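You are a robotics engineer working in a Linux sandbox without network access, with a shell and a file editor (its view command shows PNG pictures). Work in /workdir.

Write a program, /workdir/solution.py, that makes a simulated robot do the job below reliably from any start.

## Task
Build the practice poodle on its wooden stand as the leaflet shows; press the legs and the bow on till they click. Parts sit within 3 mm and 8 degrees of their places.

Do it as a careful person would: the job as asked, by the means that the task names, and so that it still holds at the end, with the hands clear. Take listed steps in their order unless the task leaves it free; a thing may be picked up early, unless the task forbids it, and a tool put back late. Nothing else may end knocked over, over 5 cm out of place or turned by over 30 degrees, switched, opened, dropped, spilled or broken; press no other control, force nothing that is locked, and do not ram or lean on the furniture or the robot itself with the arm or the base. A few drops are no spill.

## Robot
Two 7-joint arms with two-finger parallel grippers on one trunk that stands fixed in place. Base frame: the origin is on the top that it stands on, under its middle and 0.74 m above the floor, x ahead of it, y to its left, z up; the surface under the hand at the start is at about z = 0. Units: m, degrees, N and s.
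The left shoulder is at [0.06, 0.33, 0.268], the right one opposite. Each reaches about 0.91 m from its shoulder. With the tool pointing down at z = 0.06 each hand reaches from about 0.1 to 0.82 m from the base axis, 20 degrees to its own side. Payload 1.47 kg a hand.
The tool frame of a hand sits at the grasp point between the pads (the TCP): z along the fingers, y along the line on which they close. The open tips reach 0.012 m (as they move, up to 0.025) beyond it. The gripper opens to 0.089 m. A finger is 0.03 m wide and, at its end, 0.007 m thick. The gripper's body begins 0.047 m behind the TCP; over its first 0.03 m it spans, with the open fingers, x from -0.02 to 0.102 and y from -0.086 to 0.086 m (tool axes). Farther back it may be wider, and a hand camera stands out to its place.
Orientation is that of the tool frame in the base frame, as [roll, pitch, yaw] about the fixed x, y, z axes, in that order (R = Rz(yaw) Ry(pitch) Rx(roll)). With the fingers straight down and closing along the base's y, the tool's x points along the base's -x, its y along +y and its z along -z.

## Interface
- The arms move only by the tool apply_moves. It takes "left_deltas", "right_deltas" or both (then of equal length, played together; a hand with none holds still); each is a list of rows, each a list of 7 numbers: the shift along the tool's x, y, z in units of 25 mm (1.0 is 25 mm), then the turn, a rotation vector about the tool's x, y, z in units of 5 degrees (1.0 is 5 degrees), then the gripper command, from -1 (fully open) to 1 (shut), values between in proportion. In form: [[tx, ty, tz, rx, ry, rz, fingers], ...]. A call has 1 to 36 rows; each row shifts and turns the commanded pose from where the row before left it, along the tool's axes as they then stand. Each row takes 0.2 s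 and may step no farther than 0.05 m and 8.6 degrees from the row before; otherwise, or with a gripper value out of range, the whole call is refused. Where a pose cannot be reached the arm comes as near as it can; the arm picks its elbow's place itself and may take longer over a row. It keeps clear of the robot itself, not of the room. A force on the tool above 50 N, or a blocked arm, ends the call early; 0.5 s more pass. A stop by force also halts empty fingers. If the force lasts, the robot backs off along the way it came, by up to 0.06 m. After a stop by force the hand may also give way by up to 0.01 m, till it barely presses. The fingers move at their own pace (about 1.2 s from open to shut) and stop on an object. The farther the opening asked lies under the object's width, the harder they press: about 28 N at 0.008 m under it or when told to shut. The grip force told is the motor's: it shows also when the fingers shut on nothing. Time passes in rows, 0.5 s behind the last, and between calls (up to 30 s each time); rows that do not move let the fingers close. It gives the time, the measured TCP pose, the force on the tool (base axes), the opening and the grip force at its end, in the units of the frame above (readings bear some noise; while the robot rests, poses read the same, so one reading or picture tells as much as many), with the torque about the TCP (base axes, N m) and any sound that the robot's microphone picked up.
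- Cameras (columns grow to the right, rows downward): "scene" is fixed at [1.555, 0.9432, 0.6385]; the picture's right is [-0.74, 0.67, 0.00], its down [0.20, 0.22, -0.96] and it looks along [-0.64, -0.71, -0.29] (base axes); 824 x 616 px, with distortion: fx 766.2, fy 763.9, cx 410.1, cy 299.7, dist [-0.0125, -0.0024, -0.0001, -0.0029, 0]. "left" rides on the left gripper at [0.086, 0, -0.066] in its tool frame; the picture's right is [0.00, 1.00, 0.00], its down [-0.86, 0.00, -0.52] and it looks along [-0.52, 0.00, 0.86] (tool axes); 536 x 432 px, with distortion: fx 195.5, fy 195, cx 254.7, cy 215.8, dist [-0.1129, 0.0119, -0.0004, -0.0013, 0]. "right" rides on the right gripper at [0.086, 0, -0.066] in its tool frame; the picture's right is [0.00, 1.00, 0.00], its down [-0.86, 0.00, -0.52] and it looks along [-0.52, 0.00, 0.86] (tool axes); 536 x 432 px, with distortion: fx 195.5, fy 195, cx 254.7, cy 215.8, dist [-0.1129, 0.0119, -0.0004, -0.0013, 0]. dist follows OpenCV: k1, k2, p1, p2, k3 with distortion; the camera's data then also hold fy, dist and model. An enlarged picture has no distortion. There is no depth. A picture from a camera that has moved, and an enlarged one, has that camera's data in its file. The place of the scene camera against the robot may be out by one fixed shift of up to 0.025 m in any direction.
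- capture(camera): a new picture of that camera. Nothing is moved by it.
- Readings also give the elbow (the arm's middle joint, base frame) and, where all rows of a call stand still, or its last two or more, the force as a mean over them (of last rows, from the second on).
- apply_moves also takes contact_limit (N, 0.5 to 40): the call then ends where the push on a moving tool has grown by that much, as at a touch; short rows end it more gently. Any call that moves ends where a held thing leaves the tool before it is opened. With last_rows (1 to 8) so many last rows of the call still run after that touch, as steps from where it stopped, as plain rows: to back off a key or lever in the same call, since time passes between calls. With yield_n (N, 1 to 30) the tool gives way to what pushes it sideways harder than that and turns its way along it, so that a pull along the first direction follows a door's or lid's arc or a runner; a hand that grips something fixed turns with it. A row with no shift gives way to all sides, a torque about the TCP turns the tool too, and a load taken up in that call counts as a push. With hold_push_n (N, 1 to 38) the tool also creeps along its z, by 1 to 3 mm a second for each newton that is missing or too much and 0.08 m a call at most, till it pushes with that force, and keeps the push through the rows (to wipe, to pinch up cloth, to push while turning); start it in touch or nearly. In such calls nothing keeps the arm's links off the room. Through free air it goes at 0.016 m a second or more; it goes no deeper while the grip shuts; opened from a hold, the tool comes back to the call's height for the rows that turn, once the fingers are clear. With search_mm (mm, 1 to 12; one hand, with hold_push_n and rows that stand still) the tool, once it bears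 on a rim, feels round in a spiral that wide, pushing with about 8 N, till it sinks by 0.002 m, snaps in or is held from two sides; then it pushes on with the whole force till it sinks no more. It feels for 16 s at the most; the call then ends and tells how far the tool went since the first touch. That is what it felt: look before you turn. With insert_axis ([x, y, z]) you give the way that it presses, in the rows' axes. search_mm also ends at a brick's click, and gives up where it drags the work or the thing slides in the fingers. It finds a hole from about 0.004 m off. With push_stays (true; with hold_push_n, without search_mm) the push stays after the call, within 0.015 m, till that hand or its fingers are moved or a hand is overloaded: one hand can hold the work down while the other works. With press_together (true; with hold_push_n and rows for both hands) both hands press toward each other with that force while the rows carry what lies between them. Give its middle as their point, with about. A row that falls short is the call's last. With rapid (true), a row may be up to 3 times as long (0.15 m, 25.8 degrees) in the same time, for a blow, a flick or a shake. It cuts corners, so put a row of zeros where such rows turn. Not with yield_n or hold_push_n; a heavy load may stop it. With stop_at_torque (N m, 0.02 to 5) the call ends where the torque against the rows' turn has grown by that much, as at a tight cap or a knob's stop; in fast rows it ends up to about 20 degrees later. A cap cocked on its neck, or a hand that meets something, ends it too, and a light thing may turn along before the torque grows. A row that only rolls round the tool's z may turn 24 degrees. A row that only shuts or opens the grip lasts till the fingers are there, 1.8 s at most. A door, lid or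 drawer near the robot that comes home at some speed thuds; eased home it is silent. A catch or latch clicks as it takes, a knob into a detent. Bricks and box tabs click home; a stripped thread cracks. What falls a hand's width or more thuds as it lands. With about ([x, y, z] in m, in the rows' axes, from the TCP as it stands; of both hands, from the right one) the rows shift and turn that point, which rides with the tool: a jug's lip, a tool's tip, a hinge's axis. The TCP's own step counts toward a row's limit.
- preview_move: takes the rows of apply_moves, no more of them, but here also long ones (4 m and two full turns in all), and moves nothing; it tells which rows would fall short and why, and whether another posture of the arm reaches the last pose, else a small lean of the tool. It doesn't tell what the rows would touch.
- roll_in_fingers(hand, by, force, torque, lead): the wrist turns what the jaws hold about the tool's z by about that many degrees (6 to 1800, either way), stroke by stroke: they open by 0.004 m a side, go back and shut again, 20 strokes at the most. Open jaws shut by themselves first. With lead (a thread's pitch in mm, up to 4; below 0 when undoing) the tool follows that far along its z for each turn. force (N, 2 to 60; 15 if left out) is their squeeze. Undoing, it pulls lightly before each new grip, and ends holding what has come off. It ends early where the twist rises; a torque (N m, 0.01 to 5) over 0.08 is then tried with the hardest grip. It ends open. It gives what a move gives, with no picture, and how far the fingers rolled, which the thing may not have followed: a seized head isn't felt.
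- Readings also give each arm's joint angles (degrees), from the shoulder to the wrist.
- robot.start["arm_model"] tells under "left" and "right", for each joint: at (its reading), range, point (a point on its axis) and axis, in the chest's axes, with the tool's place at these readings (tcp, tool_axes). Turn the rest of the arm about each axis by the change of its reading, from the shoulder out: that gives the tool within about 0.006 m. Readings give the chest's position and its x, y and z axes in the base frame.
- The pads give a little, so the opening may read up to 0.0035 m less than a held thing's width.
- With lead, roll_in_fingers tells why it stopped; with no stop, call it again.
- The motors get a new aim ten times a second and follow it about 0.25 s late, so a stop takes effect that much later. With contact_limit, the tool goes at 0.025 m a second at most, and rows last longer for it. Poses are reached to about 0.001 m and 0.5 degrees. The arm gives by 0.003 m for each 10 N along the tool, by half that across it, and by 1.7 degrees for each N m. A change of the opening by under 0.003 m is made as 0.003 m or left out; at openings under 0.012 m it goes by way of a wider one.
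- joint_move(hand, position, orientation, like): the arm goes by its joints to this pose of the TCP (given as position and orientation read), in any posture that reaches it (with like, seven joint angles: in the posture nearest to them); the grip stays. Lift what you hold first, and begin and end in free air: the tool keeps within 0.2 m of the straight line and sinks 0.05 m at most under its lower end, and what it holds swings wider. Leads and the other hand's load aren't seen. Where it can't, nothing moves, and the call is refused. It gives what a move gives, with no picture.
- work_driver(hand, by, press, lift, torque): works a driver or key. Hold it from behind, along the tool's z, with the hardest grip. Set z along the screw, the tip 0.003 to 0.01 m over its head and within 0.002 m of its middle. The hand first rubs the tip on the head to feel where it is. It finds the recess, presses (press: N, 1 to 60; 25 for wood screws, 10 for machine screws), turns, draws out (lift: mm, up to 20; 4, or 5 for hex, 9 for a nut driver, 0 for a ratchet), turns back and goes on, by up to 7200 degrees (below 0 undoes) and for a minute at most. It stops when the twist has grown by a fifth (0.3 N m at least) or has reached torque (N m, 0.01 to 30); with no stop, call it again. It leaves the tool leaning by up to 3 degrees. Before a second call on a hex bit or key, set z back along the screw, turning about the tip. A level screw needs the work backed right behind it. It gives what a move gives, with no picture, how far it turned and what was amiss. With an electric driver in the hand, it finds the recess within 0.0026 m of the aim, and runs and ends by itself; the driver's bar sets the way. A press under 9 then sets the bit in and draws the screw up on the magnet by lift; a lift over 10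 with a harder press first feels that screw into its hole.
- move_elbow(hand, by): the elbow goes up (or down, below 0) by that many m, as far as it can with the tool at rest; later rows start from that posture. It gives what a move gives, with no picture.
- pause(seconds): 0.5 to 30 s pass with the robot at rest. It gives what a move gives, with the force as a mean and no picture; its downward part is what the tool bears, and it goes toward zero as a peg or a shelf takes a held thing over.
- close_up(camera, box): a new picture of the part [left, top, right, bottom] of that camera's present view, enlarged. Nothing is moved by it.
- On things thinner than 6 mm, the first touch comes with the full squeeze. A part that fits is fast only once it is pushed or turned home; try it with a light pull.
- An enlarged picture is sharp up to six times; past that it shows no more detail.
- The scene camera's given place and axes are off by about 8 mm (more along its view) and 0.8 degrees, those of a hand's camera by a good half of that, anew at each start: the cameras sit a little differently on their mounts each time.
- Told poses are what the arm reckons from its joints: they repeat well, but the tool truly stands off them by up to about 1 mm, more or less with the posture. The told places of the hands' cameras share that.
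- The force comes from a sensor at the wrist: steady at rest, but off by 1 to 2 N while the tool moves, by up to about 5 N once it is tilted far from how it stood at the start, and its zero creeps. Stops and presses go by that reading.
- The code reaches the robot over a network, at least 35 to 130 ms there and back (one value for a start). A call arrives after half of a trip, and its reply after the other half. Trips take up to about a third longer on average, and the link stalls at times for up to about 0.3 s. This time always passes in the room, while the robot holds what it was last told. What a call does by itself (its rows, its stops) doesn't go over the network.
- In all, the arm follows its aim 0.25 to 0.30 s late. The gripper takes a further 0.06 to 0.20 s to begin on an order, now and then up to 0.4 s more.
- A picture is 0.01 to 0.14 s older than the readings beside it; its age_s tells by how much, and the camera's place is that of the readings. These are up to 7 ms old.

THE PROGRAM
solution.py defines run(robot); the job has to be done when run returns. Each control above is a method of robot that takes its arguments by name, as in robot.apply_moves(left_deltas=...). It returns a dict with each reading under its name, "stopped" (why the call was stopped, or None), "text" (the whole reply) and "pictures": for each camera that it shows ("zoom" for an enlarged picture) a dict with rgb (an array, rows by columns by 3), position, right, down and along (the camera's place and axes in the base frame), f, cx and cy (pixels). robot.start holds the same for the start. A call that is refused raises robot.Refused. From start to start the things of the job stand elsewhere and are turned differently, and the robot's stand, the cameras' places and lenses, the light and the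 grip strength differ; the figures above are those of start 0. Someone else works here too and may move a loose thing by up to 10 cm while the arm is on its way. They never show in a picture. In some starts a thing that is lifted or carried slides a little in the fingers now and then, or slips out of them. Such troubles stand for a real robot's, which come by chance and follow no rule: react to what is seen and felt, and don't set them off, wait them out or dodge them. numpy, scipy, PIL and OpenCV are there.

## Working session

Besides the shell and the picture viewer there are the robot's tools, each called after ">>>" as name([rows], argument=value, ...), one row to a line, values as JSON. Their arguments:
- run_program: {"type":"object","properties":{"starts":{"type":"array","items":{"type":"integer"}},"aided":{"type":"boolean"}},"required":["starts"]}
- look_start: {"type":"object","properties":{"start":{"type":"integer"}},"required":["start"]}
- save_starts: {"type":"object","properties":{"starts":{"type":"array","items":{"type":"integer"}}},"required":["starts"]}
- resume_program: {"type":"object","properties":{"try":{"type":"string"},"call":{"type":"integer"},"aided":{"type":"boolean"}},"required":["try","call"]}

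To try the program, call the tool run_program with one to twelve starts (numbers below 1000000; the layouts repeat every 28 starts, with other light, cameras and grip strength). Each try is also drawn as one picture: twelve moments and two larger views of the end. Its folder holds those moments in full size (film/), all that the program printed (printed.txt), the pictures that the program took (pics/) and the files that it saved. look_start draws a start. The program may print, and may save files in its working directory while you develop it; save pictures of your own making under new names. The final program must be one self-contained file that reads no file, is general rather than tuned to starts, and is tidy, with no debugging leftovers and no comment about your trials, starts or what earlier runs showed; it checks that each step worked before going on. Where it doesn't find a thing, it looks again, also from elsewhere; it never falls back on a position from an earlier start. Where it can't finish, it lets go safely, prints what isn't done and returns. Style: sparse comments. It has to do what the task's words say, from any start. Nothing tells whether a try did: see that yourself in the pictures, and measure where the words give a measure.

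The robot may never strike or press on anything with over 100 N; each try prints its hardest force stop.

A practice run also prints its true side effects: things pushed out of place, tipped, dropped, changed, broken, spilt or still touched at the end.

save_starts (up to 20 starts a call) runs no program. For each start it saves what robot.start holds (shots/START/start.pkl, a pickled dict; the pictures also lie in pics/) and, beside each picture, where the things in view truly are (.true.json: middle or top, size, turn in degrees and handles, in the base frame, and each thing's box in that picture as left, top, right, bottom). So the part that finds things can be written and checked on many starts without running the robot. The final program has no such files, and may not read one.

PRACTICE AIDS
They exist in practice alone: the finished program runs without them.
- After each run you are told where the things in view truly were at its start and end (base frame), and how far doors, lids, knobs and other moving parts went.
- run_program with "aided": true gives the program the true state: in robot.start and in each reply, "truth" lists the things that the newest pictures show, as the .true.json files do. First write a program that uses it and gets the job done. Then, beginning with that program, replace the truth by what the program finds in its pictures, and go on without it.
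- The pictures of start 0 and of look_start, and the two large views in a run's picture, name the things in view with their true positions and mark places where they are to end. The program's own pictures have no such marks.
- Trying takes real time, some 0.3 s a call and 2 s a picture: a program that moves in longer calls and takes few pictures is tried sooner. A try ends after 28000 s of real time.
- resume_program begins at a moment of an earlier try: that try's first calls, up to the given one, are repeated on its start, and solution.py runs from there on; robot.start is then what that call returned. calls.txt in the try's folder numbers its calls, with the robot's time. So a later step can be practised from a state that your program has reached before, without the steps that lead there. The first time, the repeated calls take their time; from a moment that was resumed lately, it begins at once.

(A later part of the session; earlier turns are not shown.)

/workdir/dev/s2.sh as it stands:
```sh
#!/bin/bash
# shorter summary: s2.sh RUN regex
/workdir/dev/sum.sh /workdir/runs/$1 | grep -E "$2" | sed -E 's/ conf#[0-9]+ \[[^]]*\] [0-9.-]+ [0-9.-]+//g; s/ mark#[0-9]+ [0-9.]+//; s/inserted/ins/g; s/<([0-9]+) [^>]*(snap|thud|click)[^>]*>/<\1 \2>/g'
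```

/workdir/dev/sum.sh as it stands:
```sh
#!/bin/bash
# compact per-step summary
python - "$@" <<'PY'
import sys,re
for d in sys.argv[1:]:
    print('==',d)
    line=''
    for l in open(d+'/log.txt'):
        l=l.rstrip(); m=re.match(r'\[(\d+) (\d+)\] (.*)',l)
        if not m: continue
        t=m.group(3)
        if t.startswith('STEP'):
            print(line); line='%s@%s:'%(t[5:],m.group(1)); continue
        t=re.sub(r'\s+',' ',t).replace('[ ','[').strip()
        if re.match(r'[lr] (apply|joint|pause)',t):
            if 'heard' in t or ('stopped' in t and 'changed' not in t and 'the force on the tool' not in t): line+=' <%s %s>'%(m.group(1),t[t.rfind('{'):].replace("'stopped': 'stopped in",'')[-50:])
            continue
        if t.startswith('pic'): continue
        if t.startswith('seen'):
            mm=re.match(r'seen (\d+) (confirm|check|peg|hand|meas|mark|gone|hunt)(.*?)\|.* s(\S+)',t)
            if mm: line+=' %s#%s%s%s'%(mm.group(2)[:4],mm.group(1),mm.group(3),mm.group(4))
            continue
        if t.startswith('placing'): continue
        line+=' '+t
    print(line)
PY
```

>>> run_program(starts=[7,8,10,11,12,13,14,15,16,17,18,19])

```text
start 7: the program ran to its end; ended at 709 s after 506 calls; force stops 0; side effects: none; picture: runs/024_start7/film.png
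truly, at the start (base frame, m): poodle stand middle [0.486, 0.092, 0.019], turned 91.0 degrees; ankle pompom middle [0.553, -0.272, 0.018], turned 94.0 degrees; ankle pompom middle [0.549, -0.217, 0.018], turned 94.0 degrees; ankle pompom middle [0.545, -0.162, 0.018], turned 94.0 degrees; ankle pompom middle [0.541, -0.107, 0.018], turned 94.0 degrees; poodle body middle [0.408, -0.217, 0.064], turned 94.0 degrees; hip rosette middle [0.49, -0.276, 0.014], turned 94.0 degrees; hip rosette middle [0.486, -0.217, 0.014], turned 94.0 degrees; poodle tail middle [0.476, -0.112, 0.032], turned 94.0 degrees; tail pompom middle [0.482, -0.162, 0.02], turned 94.0 degrees; neck ruff middle [0.562, 0.295, 0.016], turned 92.0 degrees; poodle collar middle [0.525, 0.462, 0.01], turned 130.0 degrees; poodle head middle [0.372, 0.304, 0.041], turned 92.0 degrees; poodle ear middle [0.452, 0.281, 0.025], turned 92.0 degrees; poodle ear middle [0.503, 0.341, 0.025], turned -16.0 degrees; topknot middle [0.56, 0.4, 0.015], turned 178.0 degrees
truly, at the end (base frame, m): poodle stand middle [0.486, 0.092, 0.019], turned 91.0 degrees; ankle pompom middle [0.506, 0.045, 0.048], turned 112.0 degrees; ankle pompom middle [0.505, 0.141, 0.048], turned 50.0 degrees; ankle pompom middle [0.466, 0.043, 0.048], turned 79.0 degrees; ankle pompom middle [0.465, 0.139, 0.048], turned 80.0 degrees; poodle body middle [0.487, 0.092, 0.163], turned 91.0 degrees; hip rosette middle [0.503, 0.055, 0.176], turned 96.0 degrees; hip rosette middle [0.472, 0.054, 0.176], turned 36.0 degrees; poodle tail middle [0.488, 0.021, 0.192], turned 110.0 degrees; tail pompom middle [0.488, 0.022, 0.222], turned 125.0 degrees; neck ruff middle [0.486, 0.144, 0.184], turned 63.0 degrees; poodle collar middle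 [0.486, 0.144, 0.201], turned 10.0 degrees; poodle head middle [0.486, 0.16, 0.245], turned 91.0 degrees; poodle ear middle [0.452, 0.143, 0.233], turned 93.0 degrees; poodle ear middle [0.521, 0.145, 0.233], turned -14.0 degrees; topknot middle [0.486, 0.144, 0.259], turned 135.0 degrees
real 1188 cpu 34 calls [506, 709.0] pics 163

start 8: the program ran to its end; ended at 765 s after 534 calls; force stops 0; side effects: none; picture: runs/024_start8/film.png
truly, at the start (base frame, m): poodle stand middle [0.526, 0.05, 0.019], turned -94.0 degrees; ankle pompom middle [0.535, -0.342, 0.018], turned 86.0 degrees; ankle pompom middle [0.538, -0.287, 0.018], turned 86.0 degrees; ankle pompom middle [0.542, -0.232, 0.018], turned 86.0 degrees; ankle pompom middle [0.545, -0.177, 0.018], turned 86.0 degrees; poodle body middle [0.399, -0.268, 0.064], turned 86.0 degrees; hip rosette middle [0.472, -0.338, 0.014], turned 86.0 degrees; hip rosette middle [0.476, -0.278, 0.014], turned 86.0 degrees; poodle tail middle [0.481, -0.173, 0.032], turned 86.0 degrees; tail pompom middle [0.479, -0.223, 0.02], turned 86.0 degrees; neck ruff middle [0.605, 0.251, 0.016], turned 87.0 degrees; poodle collar middle [0.545, 0.406, 0.01], turned -57.0 degrees; poodle head middle [0.416, 0.276, 0.041], turned 87.0 degrees; poodle ear middle [0.495, 0.246, 0.025], turned 87.0 degrees; poodle ear middle [0.435, 0.463, 0.021], turned 7.0 degrees; topknot middle [0.627, 0.409, 0.015], turned 39.0 degrees
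truly, at the end (base frame, m): poodle stand middle [0.526, 0.05, 0.019], turned -94.0 degrees; ankle pompom middle [0.543, 0.001, 0.048], turned 92.0 degrees; ankle pompom middle [0.549, 0.097, 0.048], turned 52.0 degrees; ankle pompom middle [0.503, 0.003, 0.048], turned 82.0 degrees; ankle pompom middle [0.51, 0.1, 0.048], turned 82.0 degrees; poodle body middle [0.526, 0.05, 0.163], turned 86.0 degrees; hip rosette middle [0.539, 0.011, 0.176], turned 79.0 degrees; hip rosette middle [0.508, 0.013, 0.176], turned 37.0 degrees; poodle tail middle [0.521, -0.021, 0.192], turned 112.0 degrees; tail pompom middle [0.522, -0.021, 0.222], turned 117.0 degrees; neck ruff middle [0.53, 0.101, 0.184], turned 68.0 degrees; poodle collar middle [0.529, 0.102, 0.201], turned -151.0 degrees; poodle head middle [0.531, 0.118, 0.245], turned 86.0 degrees; poodle ear middle [0.496, 0.104, 0.233], turned 96.0 degrees; poodle ear middle [0.564, 0.099, 0.233], turned -85.0 degrees; topknot middle [0.53, 0.101, 0.259], turned -70.0 degrees
real 1295 cpu 46 calls [534, 764.6] pics 170

start 10: the program ran to its end; ended at 1635 s after 653 calls; force stops 0; side effects: none; picture: runs/024_start10/film.png
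truly, at the start (base frame, m): poodle stand middle [0.476, 0.098, 0.019], turned 91.0 degrees; ankle pompom middle [0.511, -0.308, 0.018], turned 87.0 degrees; ankle pompom middle [0.514, -0.253, 0.018], turned 87.0 degrees; ankle pompom middle [0.516, -0.198, 0.018], turned 87.0 degrees; ankle pompom middle [0.519, -0.143, 0.018], turned 87.0 degrees; poodle body middle [0.374, -0.236, 0.064], turned 87.0 degrees; hip rosette middle [0.448, -0.305, 0.014], turned 87.0 degrees; hip rosette middle [0.451, -0.245, 0.014], turned 87.0 degrees; poodle tail middle [0.454, -0.14, 0.032], turned 87.0 degrees; tail pompom middle [0.454, -0.19, 0.02], turned 87.0 degrees; neck ruff middle [0.607, 0.283, 0.016], turned 86.0 degrees; poodle collar middle [0.581, 0.371, 0.01], turned -17.0 degrees; poodle head middle [0.419, 0.314, 0.041], turned 86.0 degrees; poodle ear middle [0.496, 0.282, 0.025], turned 86.0 degrees; poodle ear middle [0.518, 0.319, 0.025], turned -154.0 degrees; topknot middle [0.476, 0.429, 0.015], turned 109.0 degrees
truly, at the end (base frame, m): poodle stand middle [0.476, 0.098, 0.019], turned 92.0 degrees; ankle pompom middle [0.496, 0.05, 0.048], turned 104.0 degrees; ankle pompom middle [0.494, 0.146, 0.048], turned 59.0 degrees; ankle pompom middle [0.457, 0.049, 0.048], turned 88.0 degrees; ankle pompom middle [0.454, 0.145, 0.048], turned 88.0 degrees; poodle body middle [0.397, 0.036, 0.029], turned 93.0 degrees; hip rosette middle [0.448, -0.305, 0.014], turned 87.0 degrees; hip rosette middle [0.451, -0.245, 0.014], turned 87.0 degrees; poodle tail middle [0.454, -0.14, 0.032], turned 87.0 degrees; tail pompom middle [0.454, -0.19, 0.02], turned 87.0 degrees; neck ruff middle [0.607, 0.283, 0.016], turned 86.0 degrees; poodle collar middle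 [0.581, 0.371, 0.01], turned -17.0 degrees; poodle head middle [0.419, 0.314, 0.041], turned 86.0 degrees; poodle ear middle [0.496, 0.282, 0.025], turned 86.0 degrees; poodle ear middle [0.518, 0.319, 0.025], turned -154.0 degrees; topknot middle [0.476, 0.429, 0.015], turned 109.0 degrees
body: out of the left arm's reach
body: out of the left arm's reach
body: the body is not in its place
body: the body is not in its place
body: something is in the way to the body
body: no body was found
body: no body was found
body: no body was found
Stopped: the body could not be put on.
Not done: body, hip rosette, hip rosette, tail, tail pompom, neck ruff, collar, head, ear, ear, topknot, bow
real 2382 cpu 734 calls [653, 1634.8] pics 233

start 11: the program ran to its end; ended at 826 s after 555 calls; force stops 0; side effects: none; picture: runs/024_start11/film.png
truly, at the start (base frame, m): poodle stand middle [0.465, 0.025, 0.019], turned 88.0 degrees; ankle pompom middle [0.48, -0.345, 0.018], turned 86.0 degrees; ankle pompom middle [0.484, -0.29, 0.018], turned 86.0 degrees; ankle pompom middle [0.488, -0.235, 0.018], turned 86.0 degrees; ankle pompom middle [0.493, -0.18, 0.018], turned 86.0 degrees; poodle body middle [0.345, -0.269, 0.064], turned 86.0 degrees; hip rosette middle [0.417, -0.34, 0.014], turned 86.0 degrees; hip rosette middle [0.422, -0.28, 0.014], turned 86.0 degrees; poodle tail middle [0.428, -0.175, 0.032], turned 86.0 degrees; tail pompom middle [0.426, -0.225, 0.02], turned 86.0 degrees; neck ruff middle [0.597, 0.238, 0.016], turned 91.0 degrees; poodle collar middle [0.421, 0.4, 0.01], turned -27.0 degrees; poodle head middle [0.407, 0.252, 0.041], turned 91.0 degrees; poodle ear middle [0.488, 0.226, 0.025], turned 91.0 degrees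; poodle ear middle [0.403, 0.344, 0.025], turned 151.0 degrees; topknot middle [0.499, 0.396, 0.015], turned -119.0 degrees
truly, at the end (base frame, m): poodle stand middle [0.465, 0.025, 0.019], turned 88.0 degrees; ankle pompom middle [0.483, -0.023, 0.048], turned 111.0 degrees; ankle pompom middle [0.487, 0.072, 0.048], turned 48.0 degrees; ankle pompom middle [0.443, -0.023, 0.048], turned 83.0 degrees; ankle pompom middle [0.447, 0.074, 0.048], turned 83.0 degrees; poodle body middle [0.465, 0.024, 0.163], turned 88.0 degrees; hip rosette middle [0.479, -0.014, 0.176], turned 82.0 degrees; hip rosette middle [0.448, -0.013, 0.176], turned 112.0 degrees; poodle tail middle [0.462, -0.046, 0.192], turned 143.0 degrees; tail pompom middle [0.463, -0.046, 0.222], turned 112.0 degrees; neck ruff middle [0.467, 0.076, 0.184], turned 70.0 degrees; poodle collar middle [0.467, 0.076, 0.201], turned -155.0 degrees; poodle head middle [0.467, 0.092, 0.245], turned 88.0 degrees; poodle ear middle [0.433, 0.078, 0.233], turned 99.0 degrees; poodle ear middle [0.501, 0.075, 0.233], turned 143.0 degrees; topknot middle [0.466, 0.075, 0.259], turned 116.0 degrees
body: out of the left arm's reach
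body: out of the left arm's reach
body: the body is not in its place
real 1411 cpu 74 calls [555, 825.5] pics 183

start 12: the program ran to its end; ended at 678 s after 499 calls; force stops 0; side effects: none; picture: runs/024_start12/film.png
truly, at the start (base frame, m): poodle stand middle [0.509, -0.011, 0.019], turned 87.0 degrees; ankle pompom middle [0.528, -0.352, 0.018], turned 85.0 degrees; ankle pompom middle [0.533, -0.298, 0.018], turned 85.0 degrees; ankle pompom middle [0.538, -0.243, 0.018], turned 85.0 degrees; ankle pompom middle [0.543, -0.188, 0.018], turned 85.0 degrees; poodle body middle [0.394, -0.275, 0.064], turned 85.0 degrees; hip rosette middle [0.465, -0.347, 0.014], turned 85.0 degrees; hip rosette middle [0.471, -0.287, 0.014], turned 85.0 degrees; poodle tail middle [0.478, -0.182, 0.032], turned 85.0 degrees; tail pompom middle [0.476, -0.232, 0.02], turned 85.0 degrees; neck ruff middle [0.622, 0.181, 0.016], turned 79.0 degrees; poodle collar middle [0.589, 0.36, 0.01], turned 34.0 degrees; poodle head middle [0.438, 0.232, 0.041], turned 79.0 degrees; poodle ear middle [0.512, 0.191, 0.025], turned 79.0 degrees; poodle ear middle [0.55, 0.27, 0.025], turned 6.0 degrees; topknot middle [0.462, 0.373, 0.015], turned 166.0 degrees
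truly, at the end (base frame, m): poodle stand middle [0.509, -0.011, 0.019], turned 87.0 degrees; ankle pompom middle [0.527, -0.06, 0.048], turned 97.0 degrees; ankle pompom middle [0.532, 0.036, 0.048], turned 52.0 degrees; ankle pompom middle [0.487, -0.057, 0.048], turned 67.0 degrees; ankle pompom middle [0.492, 0.038, 0.048], turned 82.0 degrees; poodle body middle [0.51, -0.011, 0.163], turned 88.0 degrees; hip rosette middle [0.524, -0.05, 0.176], turned 82.0 degrees; hip rosette middle [0.493, -0.048, 0.176], turned 37.0 degrees; poodle tail middle [0.507, -0.082, 0.192], turned 113.0 degrees; tail pompom middle [0.507, -0.082, 0.222], turned 97.0 degrees; neck ruff middle [0.512, 0.04, 0.184], turned 62.0 degrees; poodle collar middle [0.512, 0.04, 0.201], turned -74.0 degrees; poodle head middle [0.513, 0.057, 0.245], turned 88.0 degrees; poodle ear middle [0.478, 0.042, 0.233], turned 91.0 degrees; poodle ear middle [0.546, 0.039, 0.233], turned 5.0 degrees; topknot middle [0.512, 0.04, 0.259], turned 57.0 degrees
real 1134 cpu 32 calls [499, 678.1] pics 163

start 13: the program ran to its end; ended at 709 s after 501 calls; force stops 0; side effects: none; picture: runs/024_start13/film.png
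truly, at the start (base frame, m): poodle stand middle [0.5, 0.04, 0.019], turned 100.0 degrees; ankle pompom middle [0.576, -0.317, 0.018], turned 96.0 degrees; ankle pompom middle [0.57, -0.262, 0.018], turned 96.0 degrees; ankle pompom middle [0.565, -0.207, 0.018], turned 96.0 degrees; ankle pompom middle [0.56, -0.153, 0.018], turned 96.0 degrees; poodle body middle [0.43, -0.266, 0.064], turned 96.0 degrees; hip rosette middle [0.513, -0.323, 0.014], turned 96.0 degrees; hip rosette middle [0.507, -0.263, 0.014], turned 96.0 degrees; poodle tail middle [0.495, -0.159, 0.032], turned 96.0 degrees; tail pompom middle [0.502, -0.209, 0.02], turned 96.0 degrees; neck ruff middle [0.552, 0.255, 0.016], turned 94.0 degrees; poodle collar middle [0.447, 0.4, 0.01], turned 52.0 degrees; poodle head middle [0.362, 0.258, 0.041], turned 94.0 degrees; poodle ear middle [0.443, 0.237, 0.025], turned 94.0 degrees; poodle ear middle [0.455, 0.477, 0.021], turned 11.0 degrees; topknot middle [0.383, 0.351, 0.015], turned -73.0 degrees
truly, at the end (base frame, m): poodle stand middle [0.5, 0.041, 0.019], turned 100.0 degrees; ankle pompom middle [0.528, -0.004, 0.048], turned 122.0 degrees; ankle pompom middle [0.512, 0.091, 0.048], turned 59.0 degrees; ankle pompom middle [0.489, -0.011, 0.048], turned 75.0 degrees; ankle pompom middle [0.472, 0.084, 0.048], turned 74.0 degrees; poodle body middle [0.501, 0.041, 0.163], turned 99.0 degrees; hip rosette middle [0.522, 0.007, 0.176], turned 106.0 degrees; hip rosette middle [0.491, 0.002, 0.176], turned 46.0 degrees; poodle tail middle [0.512, -0.029, 0.192], turned 135.0 degrees; tail pompom middle [0.512, -0.028, 0.222], turned 119.0 degrees; neck ruff middle [0.492, 0.092, 0.184], turned 73.0 degrees; poodle collar middle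 [0.493, 0.092, 0.201], turned -59.0 degrees; poodle head middle [0.489, 0.108, 0.245], turned 100.0 degrees; poodle ear middle [0.459, 0.086, 0.233], turned 120.0 degrees; poodle ear middle [0.526, 0.098, 0.233], turned 7.0 degrees; topknot middle [0.492, 0.093, 0.259], turned -93.0 degrees
real 1176 cpu 38 calls [501, 709.3] pics 163

start 14: the program ran to its end; ended at 748 s after 510 calls; force stops 0; side effects: none; picture: runs/024_start14/film.png
truly, at the start (base frame, m): poodle stand middle [0.451, 0.076, 0.019], turned 93.0 degrees; ankle pompom middle [0.543, -0.292, 0.018], turned 92.0 degrees; ankle pompom middle [0.542, -0.237, 0.018], turned 92.0 degrees; ankle pompom middle [0.54, -0.182, 0.018], turned 92.0 degrees; ankle pompom middle [0.538, -0.128, 0.018], turned 92.0 degrees; poodle body middle [0.402, -0.232, 0.064], turned 92.0 degrees; hip rosette middle [0.48, -0.294, 0.014], turned 92.0 degrees; hip rosette middle [0.479, -0.234, 0.014], turned 92.0 degrees; poodle tail middle [0.474, -0.129, 0.032], turned 92.0 degrees; tail pompom middle [0.477, -0.179, 0.02], turned 92.0 degrees; neck ruff middle [0.552, 0.294, 0.016], turned 94.0 degrees; poodle collar middle [0.529, 0.448, 0.01], turned 40.0 degrees; poodle head middle [0.362, 0.298, 0.041], turned 94.0 degrees; poodle ear middle [0.443, 0.277, 0.025], turned 94.0 degrees; poodle ear middle [0.479, 0.37, 0.025], turned -127.0 degrees; topknot middle [0.363, 0.417, 0.015], turned -13.0 degrees
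truly, at the end (base frame, m): poodle stand middle [0.451, 0.075, 0.019], turned 93.0 degrees; ankle pompom middle [0.474, 0.029, 0.048], turned 124.0 degrees; ankle pompom middle [0.469, 0.124, 0.048], turned 50.0 degrees; ankle pompom middle [0.433, 0.026, 0.048], turned 80.0 degrees; ankle pompom middle [0.429, 0.123, 0.048], turned 81.0 degrees; poodle body middle [0.451, 0.075, 0.163], turned 92.0 degrees; hip rosette middle [0.468, 0.038, 0.176], turned 95.0 degrees; hip rosette middle [0.437, 0.037, 0.176], turned 34.0 degrees; poodle tail middle [0.454, 0.005, 0.192], turned 109.0 degrees; tail pompom middle [0.453, 0.005, 0.222], turned 110.0 degrees; neck ruff middle [0.449, 0.128, 0.184], turned 66.0 degrees; poodle collar middle [0.449, 0.127, 0.201], turned -78.0 degrees; poodle head middle [0.448, 0.144, 0.245], turned 92.0 degrees; poodle ear middle [0.415, 0.126, 0.233], turned 112.0 degrees; poodle ear middle [0.483, 0.129, 0.233], turned -122.0 degrees; topknot middle [0.448, 0.128, 0.259], turned -56.0 degrees
real 1224 cpu 48 calls [510, 747.9] pics 166

start 15: the program ran to its end; ended at 717 s after 504 calls; force stops 0; side effects: none; picture: runs/024_start15/film.png
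truly, at the start (base frame, m): poodle stand middle [0.505, 0.001, 0.019], turned -90.0 degrees; ankle pompom middle [0.547, -0.364, 0.018], turned 95.0 degrees; ankle pompom middle [0.543, -0.31, 0.018], turned 95.0 degrees; ankle pompom middle [0.538, -0.255, 0.018], turned 95.0 degrees; ankle pompom middle [0.534, -0.2, 0.018], turned 95.0 degrees; poodle body middle [0.402, -0.311, 0.064], turned 95.0 degrees; hip rosette middle [0.485, -0.37, 0.014], turned 95.0 degrees; hip rosette middle [0.48, -0.31, 0.014], turned 95.0 degrees; poodle tail middle [0.469, -0.206, 0.032], turned 95.0 degrees; tail pompom middle [0.475, -0.255, 0.02], turned 95.0 degrees; neck ruff middle [0.571, 0.226, 0.016], turned 95.0 degrees; poodle collar middle [0.492, 0.449, 0.006], turned 178.0 degrees; poodle head middle [0.38, 0.227, 0.041], turned 95.0 degrees; poodle ear middle [0.462, 0.207, 0.025], turned 95.0 degrees; poodle ear middle [0.467, 0.355, 0.025], turned -84.0 degrees; topknot middle [0.38, 0.369, 0.015], turned 87.0 degrees
truly, at the end (base frame, m): poodle stand middle [0.505, 0.001, 0.019], turned -90.0 degrees; ankle pompom middle [0.525, -0.048, 0.048], turned 112.0 degrees; ankle pompom middle [0.525, 0.049, 0.048], turned 155.0 degrees; ankle pompom middle [0.484, -0.047, 0.048], turned 55.0 degrees; ankle pompom middle [0.486, 0.049, 0.048], turned 78.0 degrees; poodle body middle [0.505, 0.001, 0.163], turned 89.0 degrees; hip rosette middle [0.52, -0.037, 0.176], turned 94.0 degrees; hip rosette middle [0.49, -0.036, 0.176], turned 34.0 degrees; poodle tail middle [0.505, -0.07, 0.192], turned 125.0 degrees; tail pompom middle [0.505, -0.069, 0.222], turned 108.0 degrees; neck ruff middle [0.505, 0.053, 0.184], turned 81.0 degrees; poodle collar middle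 [0.505, 0.053, 0.201], turned 102.0 degrees; poodle head middle [0.506, 0.07, 0.245], turned 89.0 degrees; poodle ear middle [0.472, 0.053, 0.233], turned 107.0 degrees; poodle ear middle [0.54, 0.053, 0.233], turned -85.0 degrees; topknot middle [0.505, 0.054, 0.259], turned 26.0 degrees
real 1185 cpu 36 calls [504, 717.4] pics 163

start 16: the program ran to its end; ended at 721 s after 507 calls; force stops 0; side effects: none; picture: runs/024_start16/film.png
truly, at the start (base frame, m): poodle stand middle [0.502, 0.087, 0.019], turned 101.0 degrees; ankle pompom middle [0.541, -0.3, 0.018], turned 93.0 degrees; ankle pompom middle [0.539, -0.245, 0.018], turned 93.0 degrees; ankle pompom middle [0.536, -0.19, 0.018], turned 93.0 degrees; ankle pompom middle [0.534, -0.135, 0.018], turned 93.0 degrees; poodle body middle [0.399, -0.242, 0.064], turned 93.0 degrees; hip rosette middle [0.478, -0.303, 0.014], turned 93.0 degrees; hip rosette middle [0.476, -0.243, 0.014], turned 93.0 degrees; poodle tail middle [0.469, -0.138, 0.032], turned 93.0 degrees; tail pompom middle [0.473, -0.188, 0.02], turned 93.0 degrees; neck ruff middle [0.576, 0.294, 0.016], turned 91.0 degrees; poodle collar middle [0.575, 0.423, 0.01], turned 127.0 degrees; poodle head middle [0.386, 0.306, 0.041], turned 91.0 degrees; poodle ear middle [0.466, 0.281, 0.025], turned 91.0 degrees; poodle ear middle [0.452, 0.413, 0.025], turned 62.0 degrees; topknot middle [0.385, 0.382, 0.015], turned 170.0 degrees
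truly, at the end (base frame, m): poodle stand middle [0.502, 0.087, 0.019], turned 101.0 degrees; ankle pompom middle [0.531, 0.044, 0.048], turned 119.0 degrees; ankle pompom middle [0.513, 0.138, 0.048], turned 59.0 degrees; ankle pompom middle [0.492, 0.036, 0.048], turned 74.0 degrees; ankle pompom middle [0.473, 0.13, 0.048], turned 74.0 degrees; poodle body middle [0.503, 0.087, 0.163], turned 101.0 degrees; hip rosette middle [0.525, 0.053, 0.176], turned 104.0 degrees; hip rosette middle [0.495, 0.047, 0.176], turned 44.0 degrees; poodle tail middle [0.516, 0.017, 0.192], turned 118.0 degrees; tail pompom middle [0.517, 0.017, 0.222], turned 119.0 degrees; neck ruff middle [0.492, 0.137, 0.184], turned 73.0 degrees; poodle collar middle [0.493, 0.137, 0.201], turned 93.0 degrees; poodle head middle [0.489, 0.153, 0.245], turned 101.0 degrees; poodle ear middle [0.459, 0.131, 0.233], turned 101.0 degrees; poodle ear middle [0.526, 0.144, 0.233], turned 58.0 degrees; topknot middle [0.492, 0.137, 0.259], turned 136.0 degrees
real 1213 cpu 38 calls [507, 720.9] pics 163

start 17: the program ran to its end; ended at 1468 s after 699 calls; force stops 0; side effects: none; picture: runs/024_start17/film.png
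truly, at the start (base frame, m): poodle stand middle [0.545, -0.003, 0.019], turned 81.0 degrees; ankle pompom middle [0.541, -0.376, 0.018], turned 81.0 degrees; ankle pompom middle [0.55, -0.322, 0.018], turned 81.0 degrees; ankle pompom middle [0.558, -0.267, 0.018], turned 81.0 degrees; ankle pompom middle [0.567, -0.213, 0.018], turned 81.0 degrees; poodle body middle [0.413, -0.29, 0.064], turned 81.0 degrees; hip rosette middle [0.479, -0.366, 0.014], turned 81.0 degrees; hip rosette middle [0.488, -0.307, 0.014], turned 81.0 degrees; poodle tail middle [0.503, -0.203, 0.032], turned 81.0 degrees; tail pompom middle [0.497, -0.253, 0.02], turned 81.0 degrees; neck ruff middle [0.636, 0.188, 0.016], turned 86.0 degrees; poodle collar middle [0.627, 0.282, 0.01], turned 92.0 degrees; poodle head middle [0.448, 0.219, 0.041], turned 86.0 degrees; poodle ear middle [0.526, 0.186, 0.025], turned 86.0 degrees; poodle ear middle [0.473, 0.373, 0.025], turned -95.0 degrees; topknot middle [0.484, 0.313, 0.015], turned -37.0 degrees
truly, at the end (base frame, m): poodle stand middle [0.545, -0.003, 0.019], turned 81.0 degrees; ankle pompom middle [0.513, -0.386, 0.018], turned 77.0 degrees; ankle pompom middle [0.55, -0.322, 0.018], turned 81.0 degrees; ankle pompom middle [0.558, -0.267, 0.018], turned 81.0 degrees; ankle pompom middle [0.567, -0.213, 0.018], turned 81.0 degrees; poodle body middle [0.413, -0.29, 0.064], turned 81.0 degrees; hip rosette middle [0.479, -0.366, 0.014], turned 81.0 degrees; hip rosette middle [0.488, -0.307, 0.014], turned 81.0 degrees; poodle tail middle [0.503, -0.203, 0.032], turned 81.0 degrees; tail pompom middle [0.497, -0.253, 0.02], turned 81.0 degrees; neck ruff middle [0.636, 0.188, 0.016], turned 86.0 degrees; poodle collar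 middle [0.627, 0.282, 0.01], turned 92.0 degrees; poodle head middle [0.448, 0.219, 0.041], turned 86.0 degrees; poodle ear middle [0.526, 0.186, 0.025], turned 86.0 degrees; poodle ear middle [0.473, 0.373, 0.025], turned -95.0 degrees; topknot middle [0.484, 0.313, 0.015], turned -37.0 degrees
leg: stopped in row 8 (right hand): the held thing left the tool; the commanded pose is now the measured one
leg: the right arm fell short
leg: the leg is out of reach
leg: the leg is out of reach
leg: the leg is out of reach
leg: the leg is out of reach
leg: the leg is out of reach
leg: the leg is out of reach
leg: the leg is out of reach
leg: the leg is out of reach
Stopped: the leg could not be put on.
Not done: leg, leg, ankle pompom, ankle pompom, ankle pompom, ankle pompom, body, hip rosette, hip rosette, tail, tail pompom, neck ruff, collar, head, ear, ear, topknot, bow
real 1975 cpu 474 calls [699, 1467.9] pics 263

start 18: the program ran to its end; ended at 790 s after 546 calls; force stops 0; side effects: none; picture: runs/024_start18/film.png
truly, at the start (base frame, m): poodle stand middle [0.492, -0.009, 0.019], turned 89.0 degrees; ankle pompom middle [0.521, -0.414, 0.018], turned 88.0 degrees; ankle pompom middle [0.523, -0.359, 0.018], turned 88.0 degrees; ankle pompom middle [0.524, -0.304, 0.018], turned 88.0 degrees; ankle pompom middle [0.526, -0.249, 0.018], turned 88.0 degrees; poodle body middle [0.383, -0.346, 0.064], turned 88.0 degrees; hip rosette middle [0.458, -0.413, 0.014], turned 88.0 degrees; hip rosette middle [0.46, -0.353, 0.014], turned 88.0 degrees; poodle tail middle [0.461, -0.248, 0.032], turned 88.0 degrees; tail pompom middle [0.462, -0.298, 0.02], turned 88.0 degrees; neck ruff middle [0.612, 0.176, 0.016], turned 87.0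 degrees; poodle collar middle [0.607, 0.236, 0.01], turned -108.0 degrees; poodle head middle [0.423, 0.201, 0.041], turned 87.0 degrees; poodle ear middle [0.501, 0.171, 0.025], turned 87.0 degrees; poodle ear middle [0.476, 0.286, 0.025], turned -21.0 degrees; topknot middle [0.558, 0.402, 0.011], turned 118.0 degrees
truly, at the end (base frame, m): poodle stand middle [0.492, -0.009, 0.019], turned 89.0 degrees; ankle pompom middle [0.51, -0.058, 0.048], turned 116.0 degrees; ankle pompom middle [0.512, 0.039, 0.048], turned 161.0 degrees; ankle pompom middle [0.47, -0.056, 0.048], turned 72.0 degrees; ankle pompom middle [0.472, 0.04, 0.048], turned 87.0 degrees; poodle body middle [0.492, -0.009, 0.163], turned 88.0 degrees; hip rosette middle [0.506, -0.047, 0.176], turned 102.0 degrees; hip rosette middle [0.476, -0.046, 0.176], turned 116.0 degrees; poodle tail middle [0.49, -0.08, 0.192], turned 117.0 degrees; tail pompom middle [0.49, -0.08, 0.222], turned 118.0 degrees; neck ruff middle [0.494, 0.044, 0.184], turned 82.0 degrees; poodle collar middle [0.493, 0.043, 0.201], turned -125.0 degrees; poodle head middle [0.494, 0.059, 0.245], turned 88.0 degrees; poodle ear middle [0.459, 0.044, 0.233], turned 100.0 degrees; poodle ear middle [0.528, 0.042, 0.233], turned -22.0 degrees; topknot middle [0.494, 0.042, 0.259], turned 12.0 degrees
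neck ruff: the left arm fell short
real 1330 cpu 48 calls [546, 790.1] pics 173

start 19: the program ran to its end; ended at 874 s after 556 calls; force stops 0; side effects: none; picture: runs/024_start19/film.png
truly, at the start (base frame, m): poodle stand middle [0.519, -0.005, 0.019], turned 88.0 degrees; ankle pompom middle [0.529, -0.371, 0.018], turned 84.0 degrees; ankle pompom middle [0.535, -0.316, 0.018], turned 84.0 degrees; ankle pompom middle [0.541, -0.261, 0.018], turned 84.0 degrees; ankle pompom middle [0.547, -0.207, 0.018], turned 84.0 degrees; poodle body middle [0.397, -0.291, 0.064], turned 84.0 degrees; hip rosette middle [0.467, -0.364, 0.014], turned 84.0 degrees; hip rosette middle [0.473, -0.304, 0.014], turned 84.0 degrees; poodle tail middle [0.482, -0.2, 0.032], turned 84.0 degrees; tail pompom middle [0.479, -0.25, 0.02], turned 84.0 degrees; neck ruff middle [0.622, 0.215, 0.016], turned 84.0 degrees; poodle collar middle [0.48, 0.39, 0.01], turned -175.0 degrees; poodle head middle [0.435, 0.25, 0.041], turned 84.0 degrees; poodle ear middle [0.512, 0.216, 0.025], turned 84.0 degrees; poodle ear middle [0.558, 0.252, 0.025], turned 130.0 degrees; topknot middle [0.642, 0.436, 0.011], turned -53.0 degrees
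truly, at the end (base frame, m): poodle stand middle [0.519, -0.005, 0.019], turned 88.0 degrees; ankle pompom middle [0.537, -0.054, 0.048], turned 96.0 degrees; ankle pompom middle [0.54, 0.042, 0.048], turned 50.0 degrees; ankle pompom middle [0.497, -0.053, 0.048], turned 65.0 degrees; ankle pompom middle [0.5, 0.043, 0.048], turned 80.0 degrees; poodle body middle [0.518, -0.006, 0.163], turned 89.0 degrees; hip rosette middle [0.533, -0.045, 0.176], turned 84.0 degrees; hip rosette middle [0.502, -0.043, 0.176], turned 38.0 degrees; poodle tail middle [0.517, -0.077, 0.192], turned 120.0 degrees; tail pompom middle [0.519, -0.019, 0.18], turned 136.0 degrees; neck ruff middle [0.622, 0.215, 0.016], turned 84.0 degrees; poodle collar middle [0.48, 0.39, 0.01], turned -175.0 degrees; poodle head middle [0.435, 0.25, 0.041], turned 84.0 degrees; poodle ear middle [0.512, 0.216, 0.025], turned 84.0 degrees; poodle ear middle [0.558, 0.252, 0.025], turned 130.0 degrees; topknot middle [0.642, 0.436, 0.011], turned -53.0 degrees
tail pompom: the tail pompom has moved
tail pompom: the tail pompom is not in its place
tail pompom: the tail pompom is not in its place
tail pompom: no tail pompom was found
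tail pompom: no tail pompom was found
tail pompom: no tail pompom was found
tail pompom: no tail pompom was found
tail pompom: no tail pompom was found
Stopped: the tail pompom could not be put on.
Not done: tail pompom, neck ruff, collar, head, ear, ear, topknot, bow
real 1492 cpu 94 calls [556, 873.9] pics 189
```

```bash
cd /workdir && cat > dev/s3.sh <<'E'
#!/bin/bash
/workdir/dev/s2.sh $1 "$2" | sed -E 's/REFUSED[^}]*\}/REF/g; s/ press [0-9]+ \[[^]]*\] \[[^]]*\] \[[^]]*\]/ p/g' | cut -c1-${3:-600}
E
chmod +x dev/s3.sh; dev/s3.sh 024_start10 "^8 body" 700 | head -6; echo; dev/s3.sh 024_start11 "^8 body" 700; echo; dev/s3.sh 024_start19 "^1[12] tail" 900 | head -5; echo; dev/s3.sh 024_start18 "^13" 500;  grep -B1 "TROUBLE" runs/024_start18/log.txt | head -1 | cut -c1-260
```

```text
8 body@254: plan left True 1.5 [14. -0. 49.6] clear [24.9, 24.9] TROUBLE out of the left arm's reach
8 body@260: plan left True 1.5 [14. -0. 49.6] clear [24.9, 24.9] TROUBLE out of the left arm's reach
8 body@266: plan right True 4.0 [21.1 -0. 43.4] clear [24.9, 24.9] meas#81 0.62 hold [0.5 -0.1 0.9] 56.0 peg#85 [-0.3 2.9] 0.19 peg#88 [0.3 2.6] 0.03 peg#89 [1.5 -4.3] 0.03 ins [-0.4 0.3 -8. ] chec#90 [13.5 1.9] -1.7 0.18 TROUBLE the body is not in its place
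8 body@295: onpeg (array([4.8, -4.2, -12.4]), -0.22888407874302816, '') hunt#96 0.41 fit 0.53 -0.08 0.53 inspected [353.1 79.8 60. ] tilt 0.0 low -0.0 0.53 plan right True 0.0 [8. -0. 49.6] clear [15.3, 24.9] meas#100 0.47 hold [0.5 -0.4 0.2] 55.6 peg#104 [3.5 -2.8] 0.08 peg#107 [3.1 -1.4] 0.07 peg#110 [-4.8 1.2] 0.04 peg#111 [-5.4 -0.4] 0.04 ins [0.4 0.1 -8.2] chec#112 [-13.2 8.4] 1.0 0.18 TROUBLE the body is not in its place
8 body@349: onpeg (array([-1. , -2.5, -6.2]), -0.296855851344344, '') hunt#120 0.40 fit 0.33 -32.21 0.33 inspected [595.2 277.1 29.5] tilt 5.38 low -34.43 0.33 fit 0.13 -22.68 0.2 inspected [449.8 157.7 128.5] tilt 40.73 low 43.92 0.2 fit 0.34 13.92 0.51 inspected [392.2 26.5 62.4] tilt 46.06 low 0.3 0.51 plan right False 4.5 [-4.9 0. 47.2] clear [3.5, 24.9] meas#130 0.50 TROUBLE something is in the way to the body
8 body@398: hunt#133 0.51 fit 0.31 -37.08 0.33 inspected [582.3 283. 31.2] tilt 82.36 low -39.4 0.33 hunt#137 0.45 fit 0.07 -33.33 0.25 inspected [371.5 -511.3 59.9] tilt 77.01 low -21.88 0.25 hunt#140 0.39 fit 0.13 -21.57 0.23 inspected [449.9 168.7 130.8] tilt 32.14 low 49.64 0.23 hunt#144 0.39 fit 0.12 -28.85 0.17 inspected [737.4 341.9 59.4] tilt 2.57 low -2.15 0.17 fit 0.31 -32.61 0.38 inspected [586.9 277.8 26.1] tilt 74.71 low -50.04 0.38 fit 0.21 -21.58 0.23 inspected [384.7 336. -0.1] tilt 138.71 low -34.66 0.23 hunt#154 0.39 fit 0.16 -25.81 0.14 inspected [243.3 -127.8 41. ] tilt 29.15 low -39.87 0.14 hunt#159 0.40 fit 0.22 -39.56 0.26 inspected [471.2 419.8 26.3] tilt 24.83 low -4

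8 body@241: plan left True 1.5 [14. -0. 49.6] clear [24.9, 24.9] TROUBLE out of the left arm's reach
8 body@246: plan left True 1.5 [14. -0. 49.6] clear [24.9, 24.9] TROUBLE out of the left arm's reach
8 body@252: plan right True 4.0 [21.1 -0. 43.4] clear [23.1, 24.9] meas#81 0.64 hold [0.3 0.2 0.6] 55.6 peg#85 [-0.9 7.7] 0.11 peg#88 [7.2 5.2] 0.04 peg#89 [-3. -3.2] 0.08 ins [0.1 -0. -7.6] chec#90 [5.1 -4.4] 3.1 0.27 TROUBLE the body is not in its place
8 body@281: onpeg (array([-1.3, -3.4, -7.8]), -0.3160629157890345, '') fit 0.6 1.47 0.63 inspected [350. -120.4 60. ] tilt 0.0 low 0.0 0.6 plan left True 0.0 [8. -0. 49.6] clear [15.8, 24.9] meas#99 0.50 hold [0.5 -0.2 0.4] 55.6 peg#103 [-0.2 -0.5] 0.71 peg#104 [-5.4 -6.7] 0.09 ins [0.3 0.2 -1.2] chec#105 [0.2 0.1] 0.0 0.59

11 tail@305: plan right True 0.0 [0. 0. 46.9] clear [10.1, 5.6] meas#101 0.79 hold [0.1 0.1 -0.5] 12.8 peg#104 [-0.1 0.5] 0.64 peg#105 [-0.1 0.6] 0.57 ins [0.4 0.1 0.2] chec#106 [0.7 0.2] 0.0 0.52
12 tail pompom@325: plan right True 0.0 [0. 0. 31.5] clear [13.3, 16.6] meas#108 0.94 TROUBLE the tail pompom has moved
12 tail pompom@333: fit 0.83 1.69 0.86 inspected [414.4 -222.1 20. ] tilt 0.0 low 4.0 0.83 plan left True 0.0 [0. 0. 31.5] clear [24.9, 16.7] meas#114 0.89 hold [0.2 -0.3 0.3] 27.6 peg#117 [0.1 0.7] 0.66 peg#118 [0.5 0.3] 0.52 ins [0. -0.3 12.9] ins [0.4 -0.9 12.8] searched [-4.7 1.6 12.9] ins [-3.5 -0.7 12.8] ins [-2.5 -4.4 12.2] ins [3.8 -4.2 12.2] ins [3.5 -4. 11.9] searched [3.1 1.4 11.4] <368 ow 7 (left hand): the held thing left the tool; '}> ins [4.8 1.1 -5.9] <370 thud> chec#119 [-5.5 7.4] 0.0 0.07 TROUBLE the tail pompom is not in its place
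12 tail pompom@372: onpeg (array([-5.4, 7.7, -3.8]), -0.01230516934397718, '') fit 0.82 1.54 0.85 inspected [567.4 -147.2 16. ] tilt 0.0 low 0.0 0.82 plan right True 1.5 [-6. 0. 31.5] clear [6.0, 16.6] meas#128 0.92 hold [-0.4 0.3 0.3] 28.1 peg#131 [-0.2 -0.6] 0.68 peg#132 [-0. -0.9] 0.56 ins [0.9 0.5 13. ] ins [0.2 0.2 13.2] searched [5.2 3.5 12.9] ins [5.7 3.6 12.2] ins [6.3 3.3 11.8] ins [3.7 1.7 12.6] ins [4.2 1.7 12.4] searched [2.8 7.7 12.1] ins [3.3 8.4 11. ] ins [3.4 8. 1.9] chec#133 [9. -4.8] 0.0 0.10 TROUBLE the tail pompom is not in its place
12 tail pompom@426: onpeg (array([-0.6, 4.5, 0. ]), -0.2204880637877368, '') TROUBLE no tail pompom was found

13 neck ruff@353: plan left True 0.0 [0. 0. 25.8] clear [13.7, 8.1] meas#115 0.81 hold [-0.1 0.3 0.7] 48.1 peg#118 [0.9 -0.1] 0.77 peg#119 [0.8 0.4] 0.68 ins [-0.1 0.5 32.6] ins [1.4 0.4 32.4] searched [-4.6 7.3 -0.4] TROUBLE the left arm fell short
13 neck ruff@376: onpeg (array([-1.2, -0.4, -0.5]), 0.3943975500784431, '')
[375 535]     l apply 5 {} [487.   54.5 232.9] [179.7, -0.1, -30.5] F [0.1, -0.4, -0.4] w 64.4 0.0 [30, 7, 2, 107, 0, 65, 2] 
```

```bash
cd /workdir && dev/s3.sh 024_start17 "^[0-3] leg" 800 | head -7
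```

```text
0 leg@33: plan right True 0.0 [0. 0. 75.] clear [17.7, 24.9] meas#15 0.75 hold [-0.1 -0.2 -0.1] 16.0 peg#19 [-0.1 -1. ] 0.81 <48 ow 8 (right hand): the held thing left the tool;'}> TROUBLE stopped in row 8 (right hand): the held thing left the tool; the commanded pose is now the measured one
0 leg@50: onpeg (array([-11.7, -9.3, 0.8]), 0.24747501788983997, '') hunt#25 0.43 fit 0.26 2.09 0.42 inspected [517.4 37.1 68.7] tilt 0.0 low 20.15 0.42 fit 0.03 -0.85 0.37 inspected [590.9 -59.8 10.7] tilt 87.0 low -4.84 0.37 fit 0.05 16.43 0.23 inspected [741.3 -133.6 -4.3] tilt 90.0 low -17.49 0.23 hunt#35 0.40 fit 0.09 3.66 0.39 inspected [590.7 -61.2 10.9] tilt 83.49 low -7.19 0.39 fit 0.08 44.51 0.35 inspected [484.3 -43.6 4. ] tilt 95.0 low -6.89 0.35 fit 0.11 17.79 0.31 inspected [593.2 -46.7 20.7] tilt 92.32 low 9.27 0.31 hunt#45 0.39 fit 0.04 -36.63 0.36 inspected [605.1 38.5 9.3] tilt 90.0 low -3.99 0.36 hunt#49 0.41 fit 0.41 1.96 0.41 inspected [517.4 37.1 66.5] tilt 0.0 low 18.0 0.41 hunt#56 0.43 fit 0.07 40.71 0.31 inspected [492.2 -34.4 19.9] tilt 93.0 low 8.98 0.31 fit 0.24
0 leg@185: onpeg (array([1.3, 2.7, 0.4]), -0.2072627152538082, '') hunt#77 0.42 fit 0.1 -10.19 0.5 inspected [538.5 115.9 14.3] tilt 98.15 low 1.51 0.5 fit 0.08 -36.59 0.36 inspected [590.7 -59.9 10.5] tilt 88.0 low -4.21 0.36 fit 0.14 -29.42 0.32 inspected [497.7 52.5 4.4] tilt 97.99 low -8.28 0.32 hunt#87 0.41 fit 0.04 -13.06 0.39 inspected [590.8 -61.2 11.2] tilt 83.04 low -7.23 0.39 fit 0.12 48.12 0.3 inspected [496.1 48.5 0.8] tilt 110.0 low -18.95 0.3 fit 0.07 24.86 0.34 inspected [483.9 -44.8 4.5] tilt 92.31 low -6.95 0.34 hunt#97 0.39 fit 0.02 13.24 0.43 inspected [644.5 42.1 18.7] tilt 109.5 low -0.85 0.43 fit 0.01 22.05 0.38 inspected [484.4 -43.9 4. ] tilt 94.31 low -6.54 0.38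 hunt#104 0.39 hunt#109 0.38 fit 0.14 26.59 0.31 inspected [591.1 -58.7 17.2] tilt 89.5 low 3.54 0.31 fi
1 leg@334: hunt#127 0.42 fit 0.03 -10.36 0.36 inspected [590.8 -59.9 10.2] tilt 87.53 low -4.87 0.36 fit 0.03 29.96 0.36 inspected [484.3 -43.7 3.6] tilt 94.31 low -6.9 0.36 fit 0.0 14.36 0.4 inspected [644.3 42. 19. ] tilt 107.97 low 0.62 0.4 hunt#137 0.39 fit 0.13 8.58 0.39 inspected [590.9 -61.4 11.1] tilt 83.04 low -7.34 0.39 fit -0.0 14.14 0.34 inspected [483.9 -44.8 4.3] tilt 92.19 low -7.27 0.34 fit 0.2 79.76 0.32 inspected [491.6 -35.3 18.9] tilt 92.0 low 7.14 0.32 hunt#148 0.39 hunt#152 0.38 fit 0.05 0.97 0.5 inspected [538.4 115.8 14.2] tilt 98.99 low 0.72 0.5 fit 0.32 7.52 0.39 inspected [532.9 47.6 69.1] tilt 0.0 low 20.58 0.39 fit 0.08 46.63 0.3 inspected [756.3 9.7 -1.3] tilt 87.5 low -16.37 0.3 plan right True 0.0 [0. 0. 75.] clear [24.9, 24.9] meas#162 0.78 hold [0.2 0.4 -0
2 leg@455: gone#169 -0.02 fit 0.88 -0.41 0.88 inspected [513.2 -386.2 17.5] tilt 0.0 low 4.0 0.88 hunt#173 0.40 fit 0.08 -15.01 0.36 inspected [590.9 -59.8 10.3] tilt 89.53 low -3.28 0.36 fit 0.05 49.52 0.3 inspected [759.7 52.8 -2.7] tilt 80.02 low -23.3 0.3 fit 0.09 24.81 0.43 inspected [644.4 42.1 18.9] tilt 107.97 low 0.45 0.43 hunt#183 0.38 fit -0.0 -13.59 0.39 inspected [590.9 -61.2 10.3] tilt 85.0 low -6.69 0.39 fit 0.01 47.94 0.24 inspected [752.8 -34.1 -3.2] tilt 102.16 low -18.32 0.24 fit 0.11 15.94 0.37 inspected [591.3 -56.5 13.1] tilt 90.47 low 0.21 0.37 hunt#194 0.39 fit 0.41 0.88 0.43 inspected [519.3 -48.3 66.5] tilt 0.0 low 18.0 0.41 hunt#201 0.38 fit 0.44 1.84 0.44 inspected [519.2 -47.4 66.5] tilt 0.0 low 18.0 0.44 fit 0.05 1.52 0.5 inspected [538.4 115.9 14.4] tilt 98.1
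2 leg@562: hunt#212 0.40 fit 0.08 -15.16 0.36 inspected [590.7 -59.8 11.1] tilt 87.51 low -4.03 0.36 fit -0.0 6.42 0.41 inspected [644.5 42.2 18.9] tilt 107.97 low 0.46 0.41 fit 0.14 69.81 0.29 inspected [760.2 52.4 -3.6] tilt 78.01 low -25.68 0.29 hunt#222 0.38 fit -0.0 -13.35 0.39 inspected [590.9 -61.3 10.6] tilt 83.58 low -7.43 0.39 fit 0.01 48.62 0.22 inspected [752.7 -32.3 -8.1] tilt 117.13 low -33.13 0.22 fit 0.22 44.41 0.25 inspected [490.9 -34.9 17.9] tilt 90.0 low 4.63 0.25 hunt#233 0.39 fit 0.41 1.14 0.4 inspected [519.3 -48.5 66.5] tilt 0.0 low 18.0 0.41 hunt#240 0.38 fit 0.11 22.96 0.31 inspected [592.4 -50.4 17.8] tilt 94.51 low 7.23 0.31 fit 0.05 1.79 0.5 inspected [538.2 115.9 13.9] tilt 100.97 low -0.56 0.5 fit 0.04 25.5 0.22 inspected [768.7 263.2 66.1] tilt 94.18 low 55.
2 leg@661: hunt#251 0.40 fit 0.09 -5.75 0.36 inspected [590.6 -59.7 11.1] tilt 87.51 low -4.05 0.36 fit 0.09 24.9 0.43 inspected [644.3 42.3 18.6] tilt 107.97 low 0.17 0.43 TROUBLE the leg is out of reach
```

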